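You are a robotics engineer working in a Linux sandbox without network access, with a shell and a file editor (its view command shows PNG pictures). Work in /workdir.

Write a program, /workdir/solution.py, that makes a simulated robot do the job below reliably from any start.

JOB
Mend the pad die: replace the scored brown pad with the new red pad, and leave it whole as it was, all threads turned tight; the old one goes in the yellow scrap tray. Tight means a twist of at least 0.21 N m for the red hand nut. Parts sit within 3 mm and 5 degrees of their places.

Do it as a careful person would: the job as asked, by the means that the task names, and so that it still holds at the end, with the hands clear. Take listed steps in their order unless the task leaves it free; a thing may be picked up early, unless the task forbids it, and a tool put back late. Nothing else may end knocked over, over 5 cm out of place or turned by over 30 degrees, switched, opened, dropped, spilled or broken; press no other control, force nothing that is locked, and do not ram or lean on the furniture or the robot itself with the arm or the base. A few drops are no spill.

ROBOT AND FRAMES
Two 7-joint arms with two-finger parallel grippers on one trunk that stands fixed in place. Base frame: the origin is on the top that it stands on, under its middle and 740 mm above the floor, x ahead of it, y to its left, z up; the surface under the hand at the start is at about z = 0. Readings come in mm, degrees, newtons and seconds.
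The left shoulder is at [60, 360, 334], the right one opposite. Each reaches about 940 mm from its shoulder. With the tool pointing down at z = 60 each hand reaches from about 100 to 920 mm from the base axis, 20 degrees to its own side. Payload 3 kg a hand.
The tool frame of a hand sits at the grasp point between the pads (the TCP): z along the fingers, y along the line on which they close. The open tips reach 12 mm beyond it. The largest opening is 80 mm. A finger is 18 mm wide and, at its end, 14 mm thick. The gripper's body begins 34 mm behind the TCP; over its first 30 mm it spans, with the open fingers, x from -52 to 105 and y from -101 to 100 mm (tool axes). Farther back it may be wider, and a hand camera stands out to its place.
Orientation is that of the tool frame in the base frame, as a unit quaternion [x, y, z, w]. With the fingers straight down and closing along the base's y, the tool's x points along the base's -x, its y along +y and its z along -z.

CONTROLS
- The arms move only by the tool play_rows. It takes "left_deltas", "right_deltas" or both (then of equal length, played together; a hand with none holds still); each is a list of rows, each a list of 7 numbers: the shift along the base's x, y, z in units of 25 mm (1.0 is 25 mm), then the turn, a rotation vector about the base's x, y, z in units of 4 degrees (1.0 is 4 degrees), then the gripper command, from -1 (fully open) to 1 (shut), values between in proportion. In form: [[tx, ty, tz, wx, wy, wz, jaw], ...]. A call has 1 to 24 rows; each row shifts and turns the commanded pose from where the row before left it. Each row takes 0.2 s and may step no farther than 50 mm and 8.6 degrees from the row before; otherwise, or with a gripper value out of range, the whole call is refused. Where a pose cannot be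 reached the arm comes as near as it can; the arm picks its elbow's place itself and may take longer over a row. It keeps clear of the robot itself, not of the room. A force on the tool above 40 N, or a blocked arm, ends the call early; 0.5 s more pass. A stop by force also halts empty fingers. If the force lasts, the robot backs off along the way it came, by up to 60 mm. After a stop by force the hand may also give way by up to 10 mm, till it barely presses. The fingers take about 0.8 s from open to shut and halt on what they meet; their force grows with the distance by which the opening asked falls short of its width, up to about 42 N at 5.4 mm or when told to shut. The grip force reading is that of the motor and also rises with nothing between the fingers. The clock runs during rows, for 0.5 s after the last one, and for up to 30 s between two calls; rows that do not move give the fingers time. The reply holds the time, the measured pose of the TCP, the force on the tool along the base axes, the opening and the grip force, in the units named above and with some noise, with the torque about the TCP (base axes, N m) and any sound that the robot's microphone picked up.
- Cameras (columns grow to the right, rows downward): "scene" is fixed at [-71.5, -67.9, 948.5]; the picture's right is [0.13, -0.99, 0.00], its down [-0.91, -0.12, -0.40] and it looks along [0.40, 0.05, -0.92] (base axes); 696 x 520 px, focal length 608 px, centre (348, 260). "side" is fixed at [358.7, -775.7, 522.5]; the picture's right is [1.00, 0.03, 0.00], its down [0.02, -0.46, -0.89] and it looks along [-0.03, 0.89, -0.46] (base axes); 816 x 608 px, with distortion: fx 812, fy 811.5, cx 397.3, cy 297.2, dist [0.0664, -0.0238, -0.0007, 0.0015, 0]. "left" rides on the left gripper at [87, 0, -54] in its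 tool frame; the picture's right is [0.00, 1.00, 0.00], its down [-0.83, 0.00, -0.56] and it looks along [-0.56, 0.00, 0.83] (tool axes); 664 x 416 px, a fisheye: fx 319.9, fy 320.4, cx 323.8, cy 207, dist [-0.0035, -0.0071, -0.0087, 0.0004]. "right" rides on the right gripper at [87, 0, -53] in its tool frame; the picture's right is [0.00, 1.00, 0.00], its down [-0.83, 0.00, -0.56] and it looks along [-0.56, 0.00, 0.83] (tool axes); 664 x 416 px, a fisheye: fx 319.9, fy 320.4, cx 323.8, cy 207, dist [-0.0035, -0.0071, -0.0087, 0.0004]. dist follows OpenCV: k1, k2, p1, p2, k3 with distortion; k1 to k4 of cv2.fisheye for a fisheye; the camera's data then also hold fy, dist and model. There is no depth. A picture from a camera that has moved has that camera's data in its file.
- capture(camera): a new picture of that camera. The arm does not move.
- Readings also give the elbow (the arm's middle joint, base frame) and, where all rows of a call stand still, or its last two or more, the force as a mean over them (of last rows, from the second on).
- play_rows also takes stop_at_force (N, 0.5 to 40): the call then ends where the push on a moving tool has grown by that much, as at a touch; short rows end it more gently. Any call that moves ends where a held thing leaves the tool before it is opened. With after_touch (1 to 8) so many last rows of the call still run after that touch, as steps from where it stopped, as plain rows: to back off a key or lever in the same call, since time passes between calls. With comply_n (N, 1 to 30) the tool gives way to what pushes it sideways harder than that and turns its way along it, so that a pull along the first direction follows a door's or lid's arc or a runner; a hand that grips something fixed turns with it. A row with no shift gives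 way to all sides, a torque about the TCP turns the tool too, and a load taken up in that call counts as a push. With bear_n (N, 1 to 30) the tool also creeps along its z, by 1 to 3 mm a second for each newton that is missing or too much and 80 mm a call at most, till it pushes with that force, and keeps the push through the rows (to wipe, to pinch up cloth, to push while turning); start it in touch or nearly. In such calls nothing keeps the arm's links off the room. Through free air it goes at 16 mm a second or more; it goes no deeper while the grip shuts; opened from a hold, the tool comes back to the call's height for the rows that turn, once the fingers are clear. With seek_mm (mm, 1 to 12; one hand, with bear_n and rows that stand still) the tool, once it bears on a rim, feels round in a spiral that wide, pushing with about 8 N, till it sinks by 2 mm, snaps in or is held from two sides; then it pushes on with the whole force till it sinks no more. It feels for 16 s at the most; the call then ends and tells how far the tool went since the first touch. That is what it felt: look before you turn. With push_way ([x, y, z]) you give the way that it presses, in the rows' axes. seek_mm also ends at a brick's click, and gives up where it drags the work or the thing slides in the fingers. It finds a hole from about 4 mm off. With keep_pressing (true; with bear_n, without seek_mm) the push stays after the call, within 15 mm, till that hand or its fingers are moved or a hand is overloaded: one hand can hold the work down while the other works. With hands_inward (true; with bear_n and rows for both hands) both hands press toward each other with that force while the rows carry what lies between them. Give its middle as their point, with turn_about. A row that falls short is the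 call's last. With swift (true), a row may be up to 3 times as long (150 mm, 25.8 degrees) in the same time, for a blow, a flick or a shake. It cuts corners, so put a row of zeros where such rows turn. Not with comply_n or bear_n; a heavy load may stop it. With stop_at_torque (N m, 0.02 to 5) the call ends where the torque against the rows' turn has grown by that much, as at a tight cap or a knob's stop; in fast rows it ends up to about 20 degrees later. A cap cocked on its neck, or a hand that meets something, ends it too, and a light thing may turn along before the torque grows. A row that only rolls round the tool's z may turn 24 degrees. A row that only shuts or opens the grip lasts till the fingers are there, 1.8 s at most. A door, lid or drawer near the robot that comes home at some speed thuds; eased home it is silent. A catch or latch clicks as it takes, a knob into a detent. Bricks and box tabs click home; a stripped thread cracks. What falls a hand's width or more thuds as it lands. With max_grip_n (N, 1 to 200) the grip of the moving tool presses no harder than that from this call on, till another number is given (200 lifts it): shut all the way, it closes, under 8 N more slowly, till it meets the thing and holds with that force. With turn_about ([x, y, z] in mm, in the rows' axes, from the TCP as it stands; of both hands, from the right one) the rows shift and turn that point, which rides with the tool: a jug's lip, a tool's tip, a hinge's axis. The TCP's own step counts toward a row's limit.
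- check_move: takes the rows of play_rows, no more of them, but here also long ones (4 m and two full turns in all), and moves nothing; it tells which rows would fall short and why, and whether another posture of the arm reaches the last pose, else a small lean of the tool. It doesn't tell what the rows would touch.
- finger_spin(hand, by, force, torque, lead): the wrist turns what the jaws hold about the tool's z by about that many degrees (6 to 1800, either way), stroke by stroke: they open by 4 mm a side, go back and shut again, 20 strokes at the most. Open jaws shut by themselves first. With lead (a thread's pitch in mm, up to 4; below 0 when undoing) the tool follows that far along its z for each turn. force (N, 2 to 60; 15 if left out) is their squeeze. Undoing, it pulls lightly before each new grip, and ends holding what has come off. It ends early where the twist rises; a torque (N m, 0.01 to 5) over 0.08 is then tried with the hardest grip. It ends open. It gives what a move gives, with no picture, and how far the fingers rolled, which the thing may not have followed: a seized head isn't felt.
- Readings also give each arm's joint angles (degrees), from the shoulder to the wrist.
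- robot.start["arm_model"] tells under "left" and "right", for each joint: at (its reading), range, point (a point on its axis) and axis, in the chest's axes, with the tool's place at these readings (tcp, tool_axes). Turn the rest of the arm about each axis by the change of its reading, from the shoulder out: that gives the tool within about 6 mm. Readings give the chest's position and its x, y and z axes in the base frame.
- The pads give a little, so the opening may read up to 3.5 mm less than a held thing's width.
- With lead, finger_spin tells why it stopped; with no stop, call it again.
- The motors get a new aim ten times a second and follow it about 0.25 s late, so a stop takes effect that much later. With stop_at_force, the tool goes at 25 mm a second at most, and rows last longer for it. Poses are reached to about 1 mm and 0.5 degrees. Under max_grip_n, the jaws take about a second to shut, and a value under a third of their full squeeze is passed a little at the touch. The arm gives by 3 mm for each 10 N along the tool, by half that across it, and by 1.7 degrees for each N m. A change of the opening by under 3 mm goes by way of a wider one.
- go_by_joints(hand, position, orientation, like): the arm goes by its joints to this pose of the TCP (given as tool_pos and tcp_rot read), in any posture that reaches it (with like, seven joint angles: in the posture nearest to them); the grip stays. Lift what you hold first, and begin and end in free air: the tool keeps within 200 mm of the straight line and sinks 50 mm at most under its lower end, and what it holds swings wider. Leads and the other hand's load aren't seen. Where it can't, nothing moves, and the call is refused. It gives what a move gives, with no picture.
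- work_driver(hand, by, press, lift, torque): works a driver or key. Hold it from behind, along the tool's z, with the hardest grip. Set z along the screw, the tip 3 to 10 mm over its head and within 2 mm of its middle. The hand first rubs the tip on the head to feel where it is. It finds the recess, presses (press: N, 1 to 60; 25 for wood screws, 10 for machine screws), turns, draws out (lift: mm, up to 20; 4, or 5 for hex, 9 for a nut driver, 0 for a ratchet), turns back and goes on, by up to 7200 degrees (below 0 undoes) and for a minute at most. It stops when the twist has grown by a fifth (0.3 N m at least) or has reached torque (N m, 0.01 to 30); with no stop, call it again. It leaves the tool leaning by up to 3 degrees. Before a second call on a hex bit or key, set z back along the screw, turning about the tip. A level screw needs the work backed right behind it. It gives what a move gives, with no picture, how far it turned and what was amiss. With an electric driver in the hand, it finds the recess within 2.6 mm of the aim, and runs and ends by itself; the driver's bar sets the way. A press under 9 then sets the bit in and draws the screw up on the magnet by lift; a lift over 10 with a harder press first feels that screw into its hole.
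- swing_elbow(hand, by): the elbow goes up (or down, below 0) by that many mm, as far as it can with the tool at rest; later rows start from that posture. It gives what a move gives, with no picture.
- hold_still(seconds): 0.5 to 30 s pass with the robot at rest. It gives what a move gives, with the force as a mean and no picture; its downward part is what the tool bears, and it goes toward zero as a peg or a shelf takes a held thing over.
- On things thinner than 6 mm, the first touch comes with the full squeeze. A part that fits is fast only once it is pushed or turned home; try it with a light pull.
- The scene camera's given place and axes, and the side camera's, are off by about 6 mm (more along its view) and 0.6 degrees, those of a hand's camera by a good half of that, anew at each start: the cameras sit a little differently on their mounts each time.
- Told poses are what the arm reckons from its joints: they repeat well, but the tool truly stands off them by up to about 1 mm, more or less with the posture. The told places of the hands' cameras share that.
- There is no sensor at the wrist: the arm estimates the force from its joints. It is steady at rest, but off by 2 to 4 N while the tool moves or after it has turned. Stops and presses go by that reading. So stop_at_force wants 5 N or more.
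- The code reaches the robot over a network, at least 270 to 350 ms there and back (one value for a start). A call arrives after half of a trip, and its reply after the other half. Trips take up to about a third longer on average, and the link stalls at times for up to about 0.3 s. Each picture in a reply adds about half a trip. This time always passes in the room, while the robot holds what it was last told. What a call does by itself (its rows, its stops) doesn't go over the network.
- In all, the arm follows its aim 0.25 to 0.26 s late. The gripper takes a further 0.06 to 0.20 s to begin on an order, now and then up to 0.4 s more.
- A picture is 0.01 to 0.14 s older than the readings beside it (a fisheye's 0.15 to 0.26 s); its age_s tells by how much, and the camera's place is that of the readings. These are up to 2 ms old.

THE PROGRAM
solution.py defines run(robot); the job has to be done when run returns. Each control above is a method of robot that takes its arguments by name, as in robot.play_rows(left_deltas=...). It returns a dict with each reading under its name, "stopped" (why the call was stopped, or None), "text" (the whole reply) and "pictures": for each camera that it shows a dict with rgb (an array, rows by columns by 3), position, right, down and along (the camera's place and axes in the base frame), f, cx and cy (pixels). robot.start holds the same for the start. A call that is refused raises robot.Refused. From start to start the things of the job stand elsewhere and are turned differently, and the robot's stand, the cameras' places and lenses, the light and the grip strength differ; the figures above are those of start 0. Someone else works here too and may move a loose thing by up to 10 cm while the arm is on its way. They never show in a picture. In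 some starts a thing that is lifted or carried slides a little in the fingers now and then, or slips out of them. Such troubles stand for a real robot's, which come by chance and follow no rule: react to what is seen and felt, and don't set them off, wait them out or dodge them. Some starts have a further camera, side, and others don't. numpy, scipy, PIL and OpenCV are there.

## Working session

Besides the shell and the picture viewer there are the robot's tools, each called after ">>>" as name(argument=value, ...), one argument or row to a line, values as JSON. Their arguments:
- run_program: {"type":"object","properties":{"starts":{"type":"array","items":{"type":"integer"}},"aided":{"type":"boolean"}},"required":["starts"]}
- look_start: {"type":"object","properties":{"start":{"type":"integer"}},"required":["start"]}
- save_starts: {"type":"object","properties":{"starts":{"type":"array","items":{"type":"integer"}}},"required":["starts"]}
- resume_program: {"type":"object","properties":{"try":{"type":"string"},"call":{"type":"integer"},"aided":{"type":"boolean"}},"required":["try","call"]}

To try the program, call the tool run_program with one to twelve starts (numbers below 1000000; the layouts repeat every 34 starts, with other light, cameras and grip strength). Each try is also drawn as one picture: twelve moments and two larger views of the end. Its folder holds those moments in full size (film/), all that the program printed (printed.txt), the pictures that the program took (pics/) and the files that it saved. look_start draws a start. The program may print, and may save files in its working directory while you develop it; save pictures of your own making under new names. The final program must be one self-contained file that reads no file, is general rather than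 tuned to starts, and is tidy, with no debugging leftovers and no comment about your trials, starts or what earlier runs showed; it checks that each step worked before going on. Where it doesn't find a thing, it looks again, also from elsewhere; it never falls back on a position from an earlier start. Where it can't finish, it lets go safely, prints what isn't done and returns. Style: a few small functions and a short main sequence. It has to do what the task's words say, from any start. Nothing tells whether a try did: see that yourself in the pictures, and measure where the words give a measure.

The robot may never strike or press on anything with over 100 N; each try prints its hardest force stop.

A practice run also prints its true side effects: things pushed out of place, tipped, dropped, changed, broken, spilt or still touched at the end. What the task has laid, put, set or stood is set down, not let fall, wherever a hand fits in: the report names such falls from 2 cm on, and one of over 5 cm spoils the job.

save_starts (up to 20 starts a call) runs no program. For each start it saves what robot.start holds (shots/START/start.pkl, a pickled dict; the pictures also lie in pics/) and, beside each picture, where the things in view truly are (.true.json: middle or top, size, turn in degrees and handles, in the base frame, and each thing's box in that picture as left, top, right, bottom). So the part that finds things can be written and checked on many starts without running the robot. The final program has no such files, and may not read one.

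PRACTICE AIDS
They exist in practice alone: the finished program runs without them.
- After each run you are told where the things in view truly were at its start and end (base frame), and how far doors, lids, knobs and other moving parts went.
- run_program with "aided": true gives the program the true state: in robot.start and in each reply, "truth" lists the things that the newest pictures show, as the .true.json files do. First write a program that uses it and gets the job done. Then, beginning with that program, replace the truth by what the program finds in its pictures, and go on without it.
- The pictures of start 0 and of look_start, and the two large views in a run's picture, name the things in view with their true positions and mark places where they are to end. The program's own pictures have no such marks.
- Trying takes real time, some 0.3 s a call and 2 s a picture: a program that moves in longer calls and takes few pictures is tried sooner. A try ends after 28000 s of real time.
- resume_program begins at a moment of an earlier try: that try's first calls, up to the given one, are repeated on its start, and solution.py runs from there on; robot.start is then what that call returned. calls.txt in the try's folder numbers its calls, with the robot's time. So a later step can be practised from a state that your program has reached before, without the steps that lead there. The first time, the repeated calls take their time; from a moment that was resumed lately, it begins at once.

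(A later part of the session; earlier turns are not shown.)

```bash
cd /workdir && wc -l src/*.py && cat build.py && ls
```

```text
  137 src/a_geometry.py
   85 src/b_models.py
  284 src/c_vision.py
  132 src/d_arm.py
  163 src/e_bench.py
  262 src/f_handling.py
   62 src/g_job.py
   92 src/z_dev.py
 1217 total
"""python build.py [dev [NAME=expr ...]]   NAME: MAXSTEPS MAXTROUBLE REPLAY=(dir,upto)"""
import sys,glob,os
files=sorted(glob.glob('/workdir/src/[a-y]_*.py'))
s=''.join(open(f).read() for f in files)
if len(sys.argv)>1:
    s+='\n'+''.join('_%s\n'%a for a in sys.argv[2:] if '=' in a)
    s+=''.join(open(a).read() for a in sys.argv[2:] if '=' not in a)
    s+=open('/workdir/src/z_dev.py').read()
open('/workdir/solution.py','w').write(s); compile(s,'s','exec'); print(len(s.split('\n')),'lines')
build.py
cam.py
ed.py
explib.py
layouts.txt
mont.py
pics
replay.py
runs
shots
solution.py
src
start0
t_dims.py
t_plan.py
t_scene.py
t_seen.py
vis.py
x1.py
```

```bash
cd /workdir && cat src/a_geometry.py src/b_models.py src/c_vision.py
```

```text
"""Mend the pad die: nuts and keeper off, pads swapped, keeper and nuts back on.

Lengths are in mm and angles in degrees. A pose is a 4 x 4 matrix, in the base frame unless
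said otherwise. A part's own frame sits at its middle, with x along its length and z up.
"""
import collections
import copy
import functools
import itertools
from dataclasses import dataclass

import cv2
import numpy as np
from numpy.linalg import inv, norm
from scipy.optimize import least_squares
from scipy.spatial import ConvexHull
from scipy.spatial.transform import Rotation


# ---------------------------------------------------------------- poses and shapes

def pose(x=0.0, y=0.0, z=0.0, yaw=0.0, pitch=0.0, roll=0.0):
    matrix = np.eye(4)
    matrix[:3, :3] = Rotation.from_euler("ZYX", [yaw, pitch, roll], degrees=True).as_matrix()
    matrix[:3, 3] = x, y, z
    return matrix


def moved(at, shift=(0, 0, 0), turn=(0, 0, 0)):
    """The pose shifted, and turned about its own origin by a rotation vector."""
    matrix = at.copy()
    matrix[:3, :3] = cv2.Rodrigues(np.radians(np.asarray(turn, float)))[0] @ at[:3, :3]
    matrix[:3, 3] += shift
    return matrix


def raised(at, by):
    return moved(at, (0, 0, by))


def at_height(at, z):
    return raised(at, z - at[2, 3])


def difference(start, end):
    """The shift and the rotation vector that lead from one pose to another."""
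    turn = Rotation.from_matrix(end[:3, :3] @ start[:3, :3].T).as_rotvec(degrees=True)
    return end[:3, 3] - start[:3, 3], turn


def near(at, other, distance, angle):
    shift, turn = difference(at, other)
    return norm(shift) <= distance and norm(turn) <= angle


def transform(at, points):
    return points @ at[:3, :3].T + at[:3, 3]


def yaw_of(at):
    return np.degrees(np.arctan2(-at[0, 1], at[1, 1]))


def tilt_of(at):
    return np.degrees(np.arccos(np.clip(at[2, 2], -1, 1)))


def first(items):
    return items[0]


def wrapped(angle, period=360):
    return (angle + period / 2) % period - period / 2


class Solid:
    """A convex body between two rings of corners."""

    def __init__(self, low, high):
        low, high = np.array(low, float), np.array(high, float)
        self.corners = np.vstack([low, high])
        self.planes = np.unique(ConvexHull(self.corners).equations.round(5), axis=0)
        starts = np.vstack([low, high, low])
        ends = np.vstack([np.roll(low, 1, 0), np.roll(high, 1, 0), high])
        points, tangents = [], []
        for start, edge in zip(starts, ends - starts):
            count = int(np.ceil(norm(edge) / 5))
            points += [start + edge * (k + 0.5) / count for k in range(count)]
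            tangents += [edge / norm(edge)] * count
        self.points, self.tangents = np.array(points), np.array(tangents)


class Shape:
    """A union of solids, with points spread along their edges."""

    def __init__(self, *solids):
        self.solids = solids
        self.corners = np.vstack([solid.corners for solid in solids])
        self.points = np.vstack([solid.points for solid in solids])
        self.tangents = np.vstack([solid.tangents for solid in solids])

    def depth(self, at, origin, rays):
        """How far each ray runs before it meets the shape; infinite where it misses."""
        origin, rays = transform(inv(at), origin), rays @ at[:3, :3]
        depth = np.full(rays.shape[:-1], np.inf)
        for solid in self.solids:
            normals, offsets = solid.planes[:, :3], solid.planes[:, 3]
            rate = rays @ normals.T + 1e-12
            run = -(normals @ origin + offsets) / rate
            enter = np.where(rate < 0, run, -np.inf).max(-1)
            leave = np.where(rate > 0, run, np.inf).min(-1)
            depth = np.where((enter < leave) & (enter > 0), np.minimum(depth, enter), depth)
        return depth

    def distance(self, at, points):
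        """A lower bound of each point's distance from the shape; negative inside."""
        points = transform(inv(at), points)
        return np.min([(points @ solid.planes[:, :3].T + solid.planes[:, 3]).max(-1)
                       for solid in self.solids], axis=0)

    def standing(self, at, floor):
        """The pose raised or lowered until the shape's lowest point is at that height."""
        return raised(at, floor - transform(at, self.corners)[:, 2].min())


def ring(x0, x1, y0, y1, z):
    return [(x0, y0, z), (x1, y0, z), (x1, y1, z), (x0, y1, z)]


def box(x0, x1, y0, y1, z0, z1):
    return Solid(ring(x0, x1, y0, y1, z0), ring(x0, x1, y0, y1, z1))


def cylinder(radius, z0, z1, at=np.eye(4), sides=16):
    angles = np.arange(sides) * 2 * np.pi / sides
    rim = radius * np.c_[np.cos(angles), np.sin(angles), np.zeros(sides)]
    return Solid(transform(at, rim + (0, 0, z0)), transform(at, rim + (0, 0, z1)))


def gap(placed, others):
    """The least distance between one (shape, pose) pair and some others."""
    shape, at = placed
    points, least = transform(at, shape.points), np.inf
    for other, other_at in others:
        distance = other.distance(other_at, points).min()
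        if 0 < distance < 50:
            distance = max(min(distance, shape.distance(at, transform(other_at, other.points)).min()), 0)
        least = min(least, distance)
    return least


# ---------------------------------------------------------------- the things of the job

@dataclass
class Kind:
    shape: Shape
    colour: tuple               # least and most hue, least and most saturation
    period: float = 180         # it looks the same after this turn about its z
    rolls: tuple = (0,)         # the turns about its x in which it can lie still
    width: float = 0            # between the fingers
    grip_height: float = 0      # of the TCP over its middle
    grip_shifts: tuple = (0,)   # of the TCP along its length
    slide: tuple = (3, 0, 3, 0, 8, 0)   # how it can be off between the fingers, in the tool's axes


@dataclass(eq=False)
class Part:
    name: str
    kind: Kind
    at: np.ndarray = None


RED, BROWN = (-20, 11, 0.45, 1), (10, 36, 0.3, 0.85)
YELLOW, BLUE = (36, 65, 0.55, 1), (200, 240, 0.35, 1)

PAD_SHAPE = Shape(box(-49.5, 49.5, -15.6, 15.6, -20, -6), box(-43.5, 43.5, -10.5, 10.5, -6, 20))
KEEPER_SHAPE = Shape(box(-102, -45, -24, 24, -5, 5), box(45, 102, -24, 24, -5, 5),
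                     box(-45, 45, -24, -12, -5, 5), box(-45, 45, 12, 24, -5, 5))
NUT_SHAPE = Shape(cylinder(12.6, -1, 7), cylinder(7, -7, -1, sides=8),
                  *[cylinder(3.8, -1, 6.3, pose(yaw=45 * k) @ pose(11), 8) for k in range(8)])
TRAY_SHAPE = Shape(box(-75, -72, -48, 48, -15, 15), box(72, 75, -48, 48, -15, 15),
                   box(-73, 73, -50, -47, -15, 15), box(-73, 73, 47, 50, -15, 15),
                   box(-73, 73, -48, 48, -15, -11))

OLD_PAD = Kind(PAD_SHAPE, BROWN, 180, (0, 101, 180), 22, 13, (0, -12, 12, -22, 22, -32, 32))
NEW_PAD = Kind(PAD_SHAPE, RED, 180, (0, 101, 180), 22, 13, (0, -12, 12, -22, 22, -32, 32))
KEEPER = Kind(KEEPER_SHAPE, BLUE, 180, (0,), 48, 9, (0, -12, 12))
NUT = Kind(NUT_SHAPE, RED, 45, (0, 90, 180), 29, 7.5, slide=(0.2, 0, 3, 0, 4, 20))
TRAY = Kind(TRAY_SHAPE, YELLOW)

STUDS = (86, -86)
DIE_BASE = Shape(box(-100, 100, -23, 23, 0, 28),
                 box(-100, -51, -23, 23, 28, 42), box(51, 100, -23, 23, 28, 42),
                 box(-51, 51, -23, -17, 28, 42), box(-51, 51, 17, 23, 28, 42),
                 box(-82, -58, -44, 44, 0, 10), box(58, 82, -44, 44, 0, 10),
                 *[cylinder(4, 42, 62, pose(x), 6) for x in STUDS])
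LEAFLET = Shape(Solid(ring(0, 193, -210, 210, 0), ring(134, 138, -210, 210, 265)))
MAST_FOOT = Shape(cylinder(52, 0, 80), box(-120, 72, -28, 28, 80, 115))
ARM_FOOT = Shape(cylinder(100, 0, 140))

PAD_SEAT, KEEPER_SEAT = pose(z=48), pose(z=47)
NUT_SEATS = [pose(x, 0, 59) for x in STUDS]
TRAY_FLOOR = 4
PITCH = 1.25
THREAD_LENGTH = 8       # a loose nut on the stud's tip stands this far over its seat
TWISTS = (0.30, 0.25)   # N m: what is asked for, and what will do if the fingers slip

FINGERS_DOWN = pose(pitch=180)


@functools.lru_cache
def hand_shape(opening, margin=0):
    """Fingers, gripper body and camera in the tool frame."""
    inner, wide, back = opening / 2, 9 + margin / 3, -34 + margin
    fingers = []
    for side in (1, -1):
        tip = ring(-wide, wide, side * inner, side * (inner + 14 + margin / 3), -6)
        root = ring(-wide - 2, wide + 2, side * inner, side * (inner + 28 + margin / 3), -34)
        fingers += [Solid(tip, np.add(tip, (0, 0, 18))), Solid(tip, root)]
    return Shape(*fingers, box(-32 - margin, 32 + margin, -101 - margin, 101 + margin, -110, back),
                 box(-52 - margin, 52 + margin, -55, 55, -230, -64),
                 box(68, 105 + margin, -18 - margin, 18 + margin, -100, back - 4))


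# ---------------------------------------------------------------- pictures

LYING = (20, 20, 0, 0, 0, 30)       # how a part on a level surface can be off
ANYHOW = (10, 10, 10, 20, 20, 30)   # how a part that has fallen can be off


class View:
    """One white-balanced picture, its camera, and the shapes known to be in the way."""

    def __init__(self, picture, at=None, screens=()):
        self.at = camera_pose(picture) if at is None else at
        self.screens, self.ignored = list(screens), []
        self.focal = np.array([picture["f"], picture.get("fy", picture["f"])])
        self.middle = np.array([picture["cx"], picture["cy"]]) - 0.5
        self.fisheye = picture.get("model") == "fisheye"
        dist = list(picture.get("dist", [0] * 5))
        self.radial = [1] + (dist if self.fisheye else [dist[0], dist[1], dist[4]])
        rgb = cv2.GaussianBlur(np.asarray(picture["rgb"], np.float32), (0, 0), 0.7)
        lit = rgb[rgb.mean(2) > 0.5 * rgb.mean()]
        self.rgb = rgb / np.median(lit / lit.mean(1, keepdims=True), axis=0) / np.median(lit)
        self.hsv = cv2.cvtColor(self.rgb, cv2.COLOR_RGB2HSV)
        self.masks = {}

    def stretch(self, radius):
        return np.polynomial.polynomial.polyval(np.minimum(radius, 1.5) ** 2, self.radial)

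    def project(self, points, at=None):
        points = transform(inv(self.at if at is None else at), points)
        across = norm(points[..., :2], axis=-1, keepdims=True) + 1e-9
        angle = np.arctan2(across, points[..., 2:])
        radius = angle if self.fisheye else np.tan(np.minimum(angle, 1.4))
        return self.middle + self.focal * points[..., :2] / across * radius * self.stretch(radius)

    def rays(self, pixels):
        flat = (pixels - self.middle) / self.focal
        radius = seen = norm(flat, axis=-1, keepdims=True) + 1e-9
        for _ in range(5):
            radius = seen / self.stretch(radius)
        angle = radius if self.fisheye else np.arctan(radius)
        return np.concatenate([flat / seen * np.sin(angle), np.cos(angle)], -1) @ self.at[:3, :3].T

    def on_plane(self, pixels, z):
        rays = self.rays(pixels)
        return self.at[:3, 3] + rays * (z - self.at[2, 3]) / np.minimum(rays[..., 2:], -1e-3)

    def ignoring(self, placed):
        """The same view without the pixels of some (shape, pose) pairs."""
        view = copy.copy(self)
        view.ignored = placed
        return view

    def covers(self, pixels):
        inside = np.all((pixels > 1) & (pixels < np.array(self.rgb.shape[1::-1]) - 2), axis=-1)
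        inside &= norm((pixels - self.middle) / self.focal, axis=-1) < 1.0
        return inside & np.isinf(self.depth(self.ignored, pixels))

    def depth(self, placed, pixels):
        """The distance to the nearest of some (shape, pose) pairs at each pixel."""
        rays, depth = self.rays(pixels), np.full(pixels.shape[:-1], np.inf)
        for shape, at in placed:
            depth = np.minimum(depth, shape.depth(at, self.at[:3, 3], rays))
        return depth

    def shows(self, points, others, pixels=None):
        pixels = self.project(points) if pixels is None else pixels
        distance = norm(points - self.at[:3, 3], axis=-1)
        return self.covers(pixels) & (self.depth(self.screens + others, pixels) > distance - 2)

    def mask(self, colour):
        """One for the pixels that have this colour, also under glare, and zero elsewhere."""
        if colour not in self.masks:
            hue, saturation, value = cv2.split(self.hsv)
            low, high, least, most = colour
            chroma = saturation * value * ((hue - low) % 360 < high - low) * (saturation <= most)
            full = (saturation > least) & (chroma > 0.06)
            glaring = full | (saturation > 0.18) & (chroma > 0.12)
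            self.masks[colour] = np.maximum(full, cv2.erode(np.float32(glaring), np.ones((5, 5))))
        return self.masks[colour]

    def blobs(self, colour):
        """The pixels of each patch of a colour."""
        mask = self.mask(colour).astype(np.uint8)
        mask = cv2.morphologyEx(mask, cv2.MORPH_CLOSE, np.ones((3, 3)))
        mask = cv2.morphologyEx(mask, cv2.MORPH_OPEN, np.ones((3, 3)))
        count, labels, stats, _ = cv2.connectedComponentsWithStats(mask)
        return [np.argwhere(labels == k)[:, ::-1].astype(float)
                for k in range(1, count) if stats[k, cv2.CC_STAT_AREA] > 30]


def camera_pose(picture):
    at = np.eye(4)
    at[:3] = np.column_stack([picture[key] for key in ("right", "down", "along", "position")])
    return at


def sample(image, pixels):
    flat = pixels.reshape(1, -1, 2).astype(np.float32)
    if not flat.size:
        return np.zeros(pixels.shape[:-1] + image.shape[2:])
    values = [cv2.remap(image, flat[:, k:k + 30000], None, cv2.INTER_LINEAR)[0]
              for k in range(0, flat.shape[1], 30000)]
    return np.concatenate(values).reshape(pixels.shape[:-1] + image.shape[2:])


def outline(view, shape, at, others):
    """The shape's points on its visible outline, their pixels and the outward normals there."""
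    points = transform(at, shape.points)
    pixels = view.project(points)
    normals = (view.project(transform(at, shape.points + 0.2 * shape.tangents)) - pixels)[:, ::-1]
    normals *= (1, -1) / (norm(normals, axis=1, keepdims=True) + 1e-9)
    probes = pixels + np.array([-0.2, 0.2, -3, 3])[:, None, None] * normals
    hit = np.isfinite(view.depth([(shape, at)], probes))
    keep = np.flatnonzero((hit[0] != hit[1]) & (hit[2] == hit[0]) & (hit[3] == hit[1]))
    keep = keep[view.shows(points[keep], others, probes[2:, keep]).all(0)]
    return shape.points[keep], pixels[keep], np.where(hit[0, :, None], normals, -normals)[keep]


def match_outline(view, kind, at, others, reach):
    """Pair outline points with the nearest border of the part's colour within reach pixels."""
    points, pixels, normals = outline(view, kind.shape, at, others)
    steps = np.arange(-reach - 4, reach + 5)
    lines = pixels[:, None] + steps[:, None] * normals[:, None]
    inside = sample(view.mask(kind.colour), lines)
    drop = (inside[:, 1:-7] + inside[:, 2:-6] + inside[:, 3:-5]
            - inside[:, 5:-3] - inside[:, 6:-2] - inside[:, 7:-1])
    drop = np.where(drop > 2, drop + 5 - 0.05 * abs(steps[4:-4]), 0)
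    keep = np.flatnonzero(drop.max(1) > 0)
    window = drop.argmax(1)[keep, None] + np.arange(9)
    rgb = sample(view.rgb, lines[keep[:, None], window])
    change = np.einsum("nkc,nc->nk", np.diff(rgb - rgb.mean(2, keepdims=True), axis=1),
                       rgb[:, 7] - rgb[:, 1])
    weight = np.maximum(change, 0) ** 2 * np.hanning(10)[1:-1] + 1e-15
    offset = ((steps[window[:, 1:]] - 0.5) * weight).sum(1) / weight.sum(1)
    return points[keep], pixels[keep] + offset[:, None] * normals[keep], normals[keep]


def misfit(view, match, at, camera=None):
    points, pixels, normals = match
    return ((view.project(transform(at, points), camera) - pixels) * normals).sum(1)


def reaches(view, at, doubt):
    """Narrowing search widths, in pixels, for a part whose place is in doubt by so much."""
    pixels = doubt * view.focal[0] / norm(at[:3, 3] - view.at[:3, 3])
    return [max(3, round(pixels * share)) for share in (1, 0.5, 0.22, 0)]


def fit(views, kind, start, others, freedom, reaches, axes=np.eye(3)):
    """Move a part from its start pose until its outline lies on the borders in the pictures.

    freedom holds the likely shifts along, and turns about, the given axes.
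    """
    free = np.flatnonzero(freedom)

    def posed(values):
        change = np.zeros(6)
        change[free] = values * np.array(freedom)[free]
        return moved(start, axes @ change[:3], axes @ change[3:])

    def errors(values):
        at = posed(values)
        return np.concatenate([misfit(view, match, at) for view, match in matches] + [values])

    values = np.zeros(len(free))
    for reach in reaches:
        matches = [(view, match_outline(view, kind, posed(values), others, reach)) for view in views]
        values = least_squares(errors, values, loss="cauchy", f_scale=reach / 4, max_nfev=15).x
    return posed(values)


def overlap(view, kind, at, others):
    """From 0 to 1: how well the part, posed so, covers the patch of its colour."""
    corners = view.project(transform(at, kind.shape.points))
    low, high = corners.min(0), corners.max(0)
    rim = 0.2 * (high - low).min()
    pixels = np.stack(np.meshgrid(*np.linspace(low - rim, high + rim, 60).T), -1)
    pixels = pixels[view.covers(pixels)]
    own, other = view.depth([(kind.shape, at)], pixels), view.depth(view.screens + others, pixels)
    expected = own < other + 1
    seen = sample(view.mask(kind.colour), pixels) > 0.5
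    return (expected & seen).sum() / max((expected | seen & np.isinf(other)).sum(), 60)


def footprint(view, blob, z):
    """The middle and direction of a patch if it lies at that height, and its length."""
    spots = view.on_plane(blob, z)[:, :2].astype(np.float32)
    (x, y), (length, width), yaw = cv2.minAreaRect(spots)
    return pose(x, y, yaw=yaw + 90 * (width > length)), max(length, width)


def search(view, kind, others):
    """The best (overlap, pose) of a loose part in one picture, however it lies."""
    best = 0, None
    size = np.ptp(kind.shape.corners[:, 0])
    for blob in view.blobs(kind.colour):
        around = blob + 3 * np.array([(1, 1), (1, -1), (-1, 1), (-1, -1)])[:, None]
        blob = blob[view.covers(around).all(0)]
        if len(blob) < 30:
            continue
        middle = blob.mean(0)
        behind = view.at[2, 3] + view.depth(others, middle) * view.rays(middle)[2]
        on_leaflet = np.isfinite(view.depth([o for o in others if o[0] is LEAFLET], middle))
        if on_leaflet and behind > 25:
            continue
        floors = [0, behind] if 3 < behind < 70 and not on_leaflet else [0]
        for floor, roll in itertools.product(floors, kind.rolls):
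            lying = kind.shape.standing(pose(roll=roll), floor)
            place, length = footprint(view, blob, lying[2, 3])
            if not 0.65 * size < length < 1.6 * size:
                continue
            steps = reaches(view, place, 0.14 * min(size, 100))
            for yaw in (0, 180) if roll % 180 else (0, 22.5) if kind is NUT else (0,):
                at = fit([view], kind, place @ pose(yaw=yaw) @ lying, others, LYING, steps)
                score = overlap(view, kind, at, others) - 0.03 * (roll != 0)
                if score > best[0] and gap((kind.shape, raised(at, 1)), others) > -12:
                    best = score, at
    return best


def assembled(die, nut_yaws=(0, 0)):
    """(kind, pose, what may hide it) for each coloured part of the die as it is at first."""
    parts = [(KEEPER, die @ KEEPER_SEAT), (OLD_PAD, die @ PAD_SEAT)]
    parts += [(NUT, die @ seat @ pose(yaw=yaw)) for seat, yaw in zip(NUT_SEATS, nut_yaws)]
    return [(kind, at, [(DIE_BASE, die)] + [(k.shape, a) for k, a in parts if a is not at])
            for kind, at in parts]


def search_die(view):
    """The best (overlap, pose) of the assembled die in one picture."""
    best = 0, None
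    for blob in view.blobs(BLUE):
        die, length = footprint(view, blob, KEEPER_SEAT[2, 3])
        if 160 < length < 250:
            die = die @ pose(yaw=180 * (die[1, 0] > 0))
            for reach in (6, 3):
                kind, at, others = assembled(die)[0]
                die = fit([view], kind, at, others, LYING, [reach]) @ inv(KEEPER_SEAT)
            score = np.mean([overlap(view, *part) for part in assembled(die)])
            if score > best[0]:
                best = score, die
    return best


def search_leaflet(view, die):
    """(contrast, pose) of the leaflet's foot: a straight edge behind the die, white beyond."""
    best = 0, None
    grid = np.stack(np.meshgrid(np.arange(20, 400, 2.0), np.arange(-500, 500, 5.0), 0,
                                indexing="ij"), -1)[:, :, 0]
    for yaw in np.arange(-30, 30.1, 1):
        frame = pose(*die[:2, 3], yaw=yaw)
        pixels = view.project(transform(frame, grid))
        light = np.where(view.covers(pixels), np.log(sample(view.rgb, pixels).min(2) + 0.02), np.nan)
        step = np.clip(np.nan_to_num(light[3:] - light[:-3]), -0.3, 0.4)
        along = cv2.blur(step, (84, 3), borderType=cv2.BORDER_CONSTANT)
        row, column = np.unravel_index(along.argmax(), along.shape)
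        if along.max() > best[0]:
            best = along.max(), frame @ pose(*grid[row, column] + (3, 0, 0))
    return best


class TableMap:
    """What one picture shows of the table: where it is bare, and where unknown things stand."""

    CELL, CORNER = 5.0, np.array([-100, -600, 0])

    def __init__(self, view, known):
        grid = self.CORNER + self.CELL * np.stack(np.meshgrid(range(160), range(240), 0), -1)[:, :, 0]
        pixels = view.project(grid)
        rgb = sample(cv2.GaussianBlur(view.rgb, (0, 0), 1.5), pixels) + 0.02
        contrast = cv2.morphologyEx(np.log(rgb.mean(2)), cv2.MORPH_GRADIENT, np.ones((3, 3)))
        plain = view.covers(pixels) & (contrast < 0.2) & (rgb.min(2) > 0.75 * rgb.max(2))
        _, labels = cv2.connectedComponents(np.uint8(plain), connectivity=4)
        bare = np.uint8(labels == np.bincount(labels[plain]).argmax())
        explained = cv2.dilate(np.uint8(np.isfinite(view.depth(known, pixels))), np.ones((9, 9)))
        explained = cv2.morphologyEx(explained | bare, cv2.MORPH_CLOSE, np.ones((5, 5)))
        self.distances = self.CELL * np.dstack(
            [cv2.distanceTransform(mask, cv2.DIST_L2, 5) for mask in (bare, explained)])

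    def room(self, points, unknown_only=False):
        """How near these points come to anything on the table, seen from above."""
        cells = (points - self.CORNER)[:, :2] / self.CELL
        return sample(self.distances, cells)[:, int(unknown_only)].min(initial=np.inf)
```

```bash
cd /workdir && cat src/d_arm.py src/e_bench.py
```

```text
# ---------------------------------------------------------------- an arm

SAFE_HEIGHT = 310       # a hand up here is over everything on the table


class Trouble(Exception):
    """A step did not work out."""


class Arm:
    """One arm: its readings, what it holds, and its simple moves."""

    def __init__(self, robot, side):
        self.robot, self.side, self.sign = robot, side, 1 if side == "left" else -1
        self.shoulder = np.array(robot.start["arm_model"][side]["point"][0][:2])
        self.rest = pose(*self.shoulder + (450, 0), 500) @ FINGERS_DOWN
        self.gate = self.over((330, -110 * self.sign, SAFE_HEIGHT + 20))
        self.offset = np.zeros(3)           # from its told places to those that both arms share
        self.jaw = -1
        self.load = self.grasp = None       # the part held, and the tool's pose in its frame
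        self.read(robot.start)
        self.mounting = inv(self.tool) @ camera_pose(robot.start["pictures"][side])

    def read(self, reply):
        self.tool = pose(*reply[f"{self.side}_tool_pos"] + self.offset)
        self.tool[:3, :3] = Rotation.from_quat(reply[f"{self.side}_tcp_rot"]).as_matrix()
        self.opening = reply[f"{self.side}_opening"]
        self.joints = reply[f"{self.side}_joint angles"]
        if self.load:
            self.load.at = self.tool @ inv(self.grasp)

    def view(self):
        picture = self.robot.capture(camera=self.side)["pictures"][self.side]
        hand = hand_shape(round(self.opening)), self.tool
        return View(picture, self.tool @ self.mounting, [hand])

    def wrist(self, at):
        """For a tool pose: the wrist's reach, its turn from mid-range, and the unwrapped yaw."""
        x, y = transform(at, np.array([0, 0, -207]))[:2] - self.shoulder
        middle = np.degrees(np.arctan2(y, x)) - 45 * self.sign
        turn = wrapped(yaw_of(at) - middle)
        return np.hypot(x, y), turn, middle + turn

    def strain(self, at):
        reach, turn, _ = self.wrist(at)
        return ((reach - 550) / 130) ** 4 + (turn / 80) ** 4

    def over(self, point, turn=0):
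        """The tool pointing down at a point, the wrist turned so far from mid-range."""
        return pose(*point, turn - self.wrist(pose(*point) @ FINGERS_DOWN)[1]) @ FINGERS_DOWN

    def way(self, start, end, step=36, swing=8):
        """Poses that lead from one pose to another, the way round that the wrist allows.

        They arc round the shoulder: a short cut would fold the arm and swing its elbow back.
        """
        first, last = self.wrist(start)[2], self.wrist(end)[2]
        here, there = (complex(*at[:2, 3] - self.shoulder) for at in (start, end))
        start, end = moved(start, turn=(0, 0, -first)), moved(end, turn=(0, 0, -last))
        shift, lean = difference(start, end)
        length = np.hypot(max(abs(here), abs(there)) * abs(np.log(there / here)), shift[2])
        count = int(max(length / step, (abs(last - first) + norm(lean)) / swing)) + 1
        poses = []
        for k in np.linspace(0, 1, count + 1)[1:]:
            arc = here * (there / here) ** k - here
            at = moved(start, (arc.real, arc.imag, shift[2] * k), lean * k)
            poses.append(moved(at, turn=(0, 0, first + (last - first) * k)))
        return poses

    def rows(self, corners, **pace):
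        """The rows through some poses, with a short halt at each."""
        poses = [self.tool]
        for corner in corners:
            poses += self.way(poses[-1], corner, **pace) + [corner]
        return self.rows_along(poses[1:])

    def rows_along(self, poses):
        poses = [moved(at, at[:3, 3].round(1) - at[:3, 3]) for at in [self.tool] + poses]
        return [[*(shift / 25).tolist(), *(turn / 4).tolist(), self.jaw]
                for shift, turn in map(difference, poses, poses[1:])]

    def can_reach(self, *corners):
        if self.wrist(corners[-1])[0] < 280 or abs(self.wrist(corners[-1])[1]) > 150:
            return False
        rows = [row for row in self.rows(corners, step=120, swing=60) if norm(row[:6]) > 1e-3]
        return not rows or "fall short" not in self.robot.check_move(
            **{f"{self.side}_deltas": rows})["text"]

    def play(self, rows, **options):
        """Play rows; True if one of the options ended them early."""
        for first in range(0, len(rows), 24):
            reply = self.robot.play_rows(**{f"{self.side}_deltas": rows[first:first + 24]}, **options)
            self.read(reply)
            stopped = reply["stopped"] or ""
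            if self.load and ("left the tool" in stopped or self.opening < 4):
                part, self.load = self.load, None
                raise Trouble(f"the {part.name} left the fingers")
            if "out of reach" in reply["text"] or stopped and not options:
                raise Trouble(f"the {self.side} arm stopped short: {stopped or 'out of reach'}")
            if stopped:
                return True
        return False

    def go(self, *corners):
        self.play(self.rows(corners, step=24 if self.load else 44))

    def swing_to(self, at):
        """Go by the joints between poses high over the table, ending with the elbow straight up."""
        x, y = at[:2, 3] - self.shoulder
        like = [-self.sign * np.degrees(np.arctan2(y, x)), -8, 0, 115, 0, 75,
                self.sign * self.wrist(at)[1] - 45]
        self.read(self.robot.go_by_joints(
            hand=self.side, position=at[:3, 3].tolist(), like=list(map(float, like)),
            orientation=Rotation.from_matrix(at[:3, :3]).as_quat().tolist()))
        if not near(self.tool, at, 10, 5):
            raise Trouble(f"the {self.side} arm stopped short")

    def feel_to(self, at):
        """Move slowly and stop at a touch; True if there was one."""
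        return self.play(self.rows([at], step=4), stop_at_force=6)

    def set_jaws(self, opening):
        self.jaw = 1 - min(opening, 80) / 40
        self.play([[0] * 6 + [self.jaw]] * 2)

    def roll(self, angle, rise=0, **options):
        """Turn quickly about the upright tool's own axis."""
        count = int(abs(angle) / 23) + 1
        row = [0, 0, rise / count / 25, 0, 0, angle / count / 4, self.jaw]
        return self.play([[0] * 6 + [self.jaw]] + [row] * count, **options)


# ---------------------------------------------------------------- what is where

# Places for the left hand, mirrored for the right: on the table, and from the die with a wrist turn.
LOOKOUTS = [(450, 130), (420, -100), (230, -200)]
CALIBRATION_VIEWS = [(-10, -30, 135, -100), (0, -70, 125, 0), (0, 50, 135, 0), (0, 0, 125, 100)]


class Bench:
    """The arms, and what is known of the things in front of them."""

    def __init__(self, robot):
        self.robot = robot
        self.arms = [Arm(robot, "left"), Arm(robot, "right")]
        self.keeper, self.tray = Part("keeper plate", KEEPER), Part("scrap tray", TRAY)
        self.old_pad, self.new_pad = Part("brown pad", OLD_PAD), Part("red pad", NEW_PAD)
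        self.nuts = [Part("right nut", NUT), Part("left nut", NUT)]
        self.parts = [self.keeper, self.old_pad, *self.nuts, self.new_pad, self.tray]
        self.die = self.leaflet = self.table = None
        self.scene_correction = np.eye(4)

    def placed(self, without=None):
        """(shape, pose) of everything whose place is known."""
        things = [(MAST_FOOT, np.eye(4)), (DIE_BASE, self.die), (LEAFLET, self.leaflet)]
        things += [(ARM_FOOT, pose(*arm.shoulder)) for arm in self.arms]
        things += [(part.kind.shape, part.at) for part in self.parts if part is not without]
        return [(shape, at) for shape, at in things if at is not None]

    def lookalikes(self, part):
        return [(other.kind.shape, other.at) for other in self.parts if other is not part
                and other.at is not None and other.kind.colour == part.kind.colour]

    def travel(self, arm, end):
        """Take a hand up, across at the lowest height that is clear, and down to a pose."""
        if near(arm.tool, arm.rest, 10, 5):
            arm.swing_to(arm.gate)
        others, height = self.placed(arm.load), min(arm.tool[2, 3], end[2, 3])
        carried = [(hand_shape(round(arm.opening)), np.eye(4))]
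        if arm.load:
            carried.append((arm.load.kind.shape, inv(arm.grasp)))
        for height in [*np.arange(height, SAFE_HEIGHT, 15), SAFE_HEIGHT]:
            corners = [at_height(at, max(at[2, 3], height)) for at in (arm.tool, end)]
            if all(gap((shape, at @ inside), others) > 10
                   for at in corners[:1] + arm.way(*corners, step=20) for shape, inside in carried):
                break
        arm.go(*corners, end)

    def park(self):
        for arm in self.arms:
            if not near(arm.tool, arm.rest, 10, 5):
                if self.die is None:
                    arm.go(at_height(arm.tool, max(arm.tool[2, 3], arm.gate[2, 3])))
                else:
                    self.travel(arm, arm.gate)
                arm.swing_to(arm.rest)

    def overview(self):
        self.park()
        picture = self.robot.capture(camera="scene")["pictures"]["scene"]
        return View(picture, self.scene_correction @ camera_pose(picture))

    def lookouts(self):
        """Pictures of the table from the hands, each from another place."""
        for arm in self.arms:
            self.park()
            for x, y in LOOKOUTS:
                self.travel(arm, pose(x, y * arm.sign, SAFE_HEIGHT, -70 * arm.sign) @ FINGERS_DOWN)
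                yield arm.view()

    def seen_at(self, part, view):
        """Where a picture shows a part, or None. It is sought first where it was."""
        kind, others, best = part.kind, self.placed(part), (0, None)
        view = view.ignoring(self.lookalikes(part))
        if part.at is not None:
            at = fit([view], kind, part.at, others, LYING, reaches(view, part.at, 9))
            best = overlap(view, kind, at, others), at
        if best[0] < 0.85:
            best = max(best, search(view, kind, others), key=first)
        return best[1] if best[0] > 0.65 else None

    def survey(self, *wanted):
        """Look over the table for what has moved, and hunt for any wanted part that is missing."""
        view = self.overview()
        contrast, leaflet = search_leaflet(view, self.die)
        if contrast > 0.3 or self.leaflet is None:
            self.leaflet = leaflet
        for part in self.parts[::-1]:
            if part.at is None or not self.on_die(part):
                at = self.seen_at(part, view)
                if part.at is None or at is not None and not near(at, part.at, 10, 25):
                    part.at = at
        self.table = TableMap(view, self.placed())
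        for part in wanted:
            if part.at is None:
                sightings = (self.seen_at(part, view) for view in self.lookouts())
                part.at = next((at for at in sightings if at is not None), None)
            if part.at is None:
                raise Trouble(f"the {part.name} is nowhere to be seen")

    def on_die(self, part):
        seats = [PAD_SEAT, KEEPER_SEAT] + NUT_SEATS
        return any(near(part.at, self.die @ seat, THREAD_LENGTH + 3, 180) for seat in seats)


def calibrate(views, die):
    """Fit the die's place and the correction of a hand camera's mounting to each other."""

    def unpack(values):
        return (moved(np.eye(4), values[:3], values[3:6]),
                die @ pose(values[6], values[7], 0, values[8]), values[9:])

    def errors(values):
        correction, *state = unpack(values)
        parts = assembled(*state)
        return np.concatenate([misfit(view, match, parts[k][1], camera @ correction)
                               for view, camera, k, match in matches] + [values / doubt])

    cameras, values = [view.at for view in views], np.zeros(11)
    doubt = np.array([5, 5, 5, 0.5, 0.5, 0.5, 10, 10, 5, 20, 20])
    for reach in (28, 18, 10, 6, 3, 3):
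        correction, *state = unpack(values)
        matches = []
        for view, camera in zip(views, cameras):
            view.at = camera @ correction
            matches += [(view, camera, k, match_outline(view, *part, reach))
                        for k, part in enumerate(assembled(*state))]
        values = least_squares(errors, values, loss="cauchy", f_scale=reach / 5, max_nfev=20).x
    left_over = abs(errors(values))
    if len(left_over) < 100 * len(views) or np.median(left_over) > 0.8:
        raise Trouble("the close pictures of the die do not agree")
    return unpack(values)


def find_die(bench):
    """Find the die, and set every camera right by it."""
    overview = bench.overview()
    for view in itertools.chain([overview], bench.lookouts()):
        score, rough = search_die(view)
        if score > 0.55:
            break
    else:
        raise Trouble("the die is nowhere to be seen")
    bench.die, bench.leaflet = rough, search_leaflet(view, rough)[1]
    for arm in bench.arms:
        bench.park()
        views = []
        for x, y, z, turn in CALIBRATION_VIEWS:
            bench.travel(arm, arm.over(bench.die[:3, 3] + (x, y * arm.sign, z), turn * arm.sign))
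            views.append(arm.view())
        score, die = max(map(search_die, views), key=first)
        if score < 0.5:
            raise Trouble("the die is not under the hand")
        correction, die, nut_yaws = calibrate(views, die)
        arm.mounting = arm.mounting @ correction
        if arm is bench.arms[0]:
            bench.die = die
        arm.offset = arm.offset + difference(die, bench.die)[0]
    for part, (_, at, _) in zip(bench.parts, assembled(bench.die, nut_yaws)):
        part.at = at
    if view is overview:
        bench.scene_correction = bench.die @ inv(rough)
    bench.leaflet = bench.die @ inv(rough) @ bench.leaflet
```

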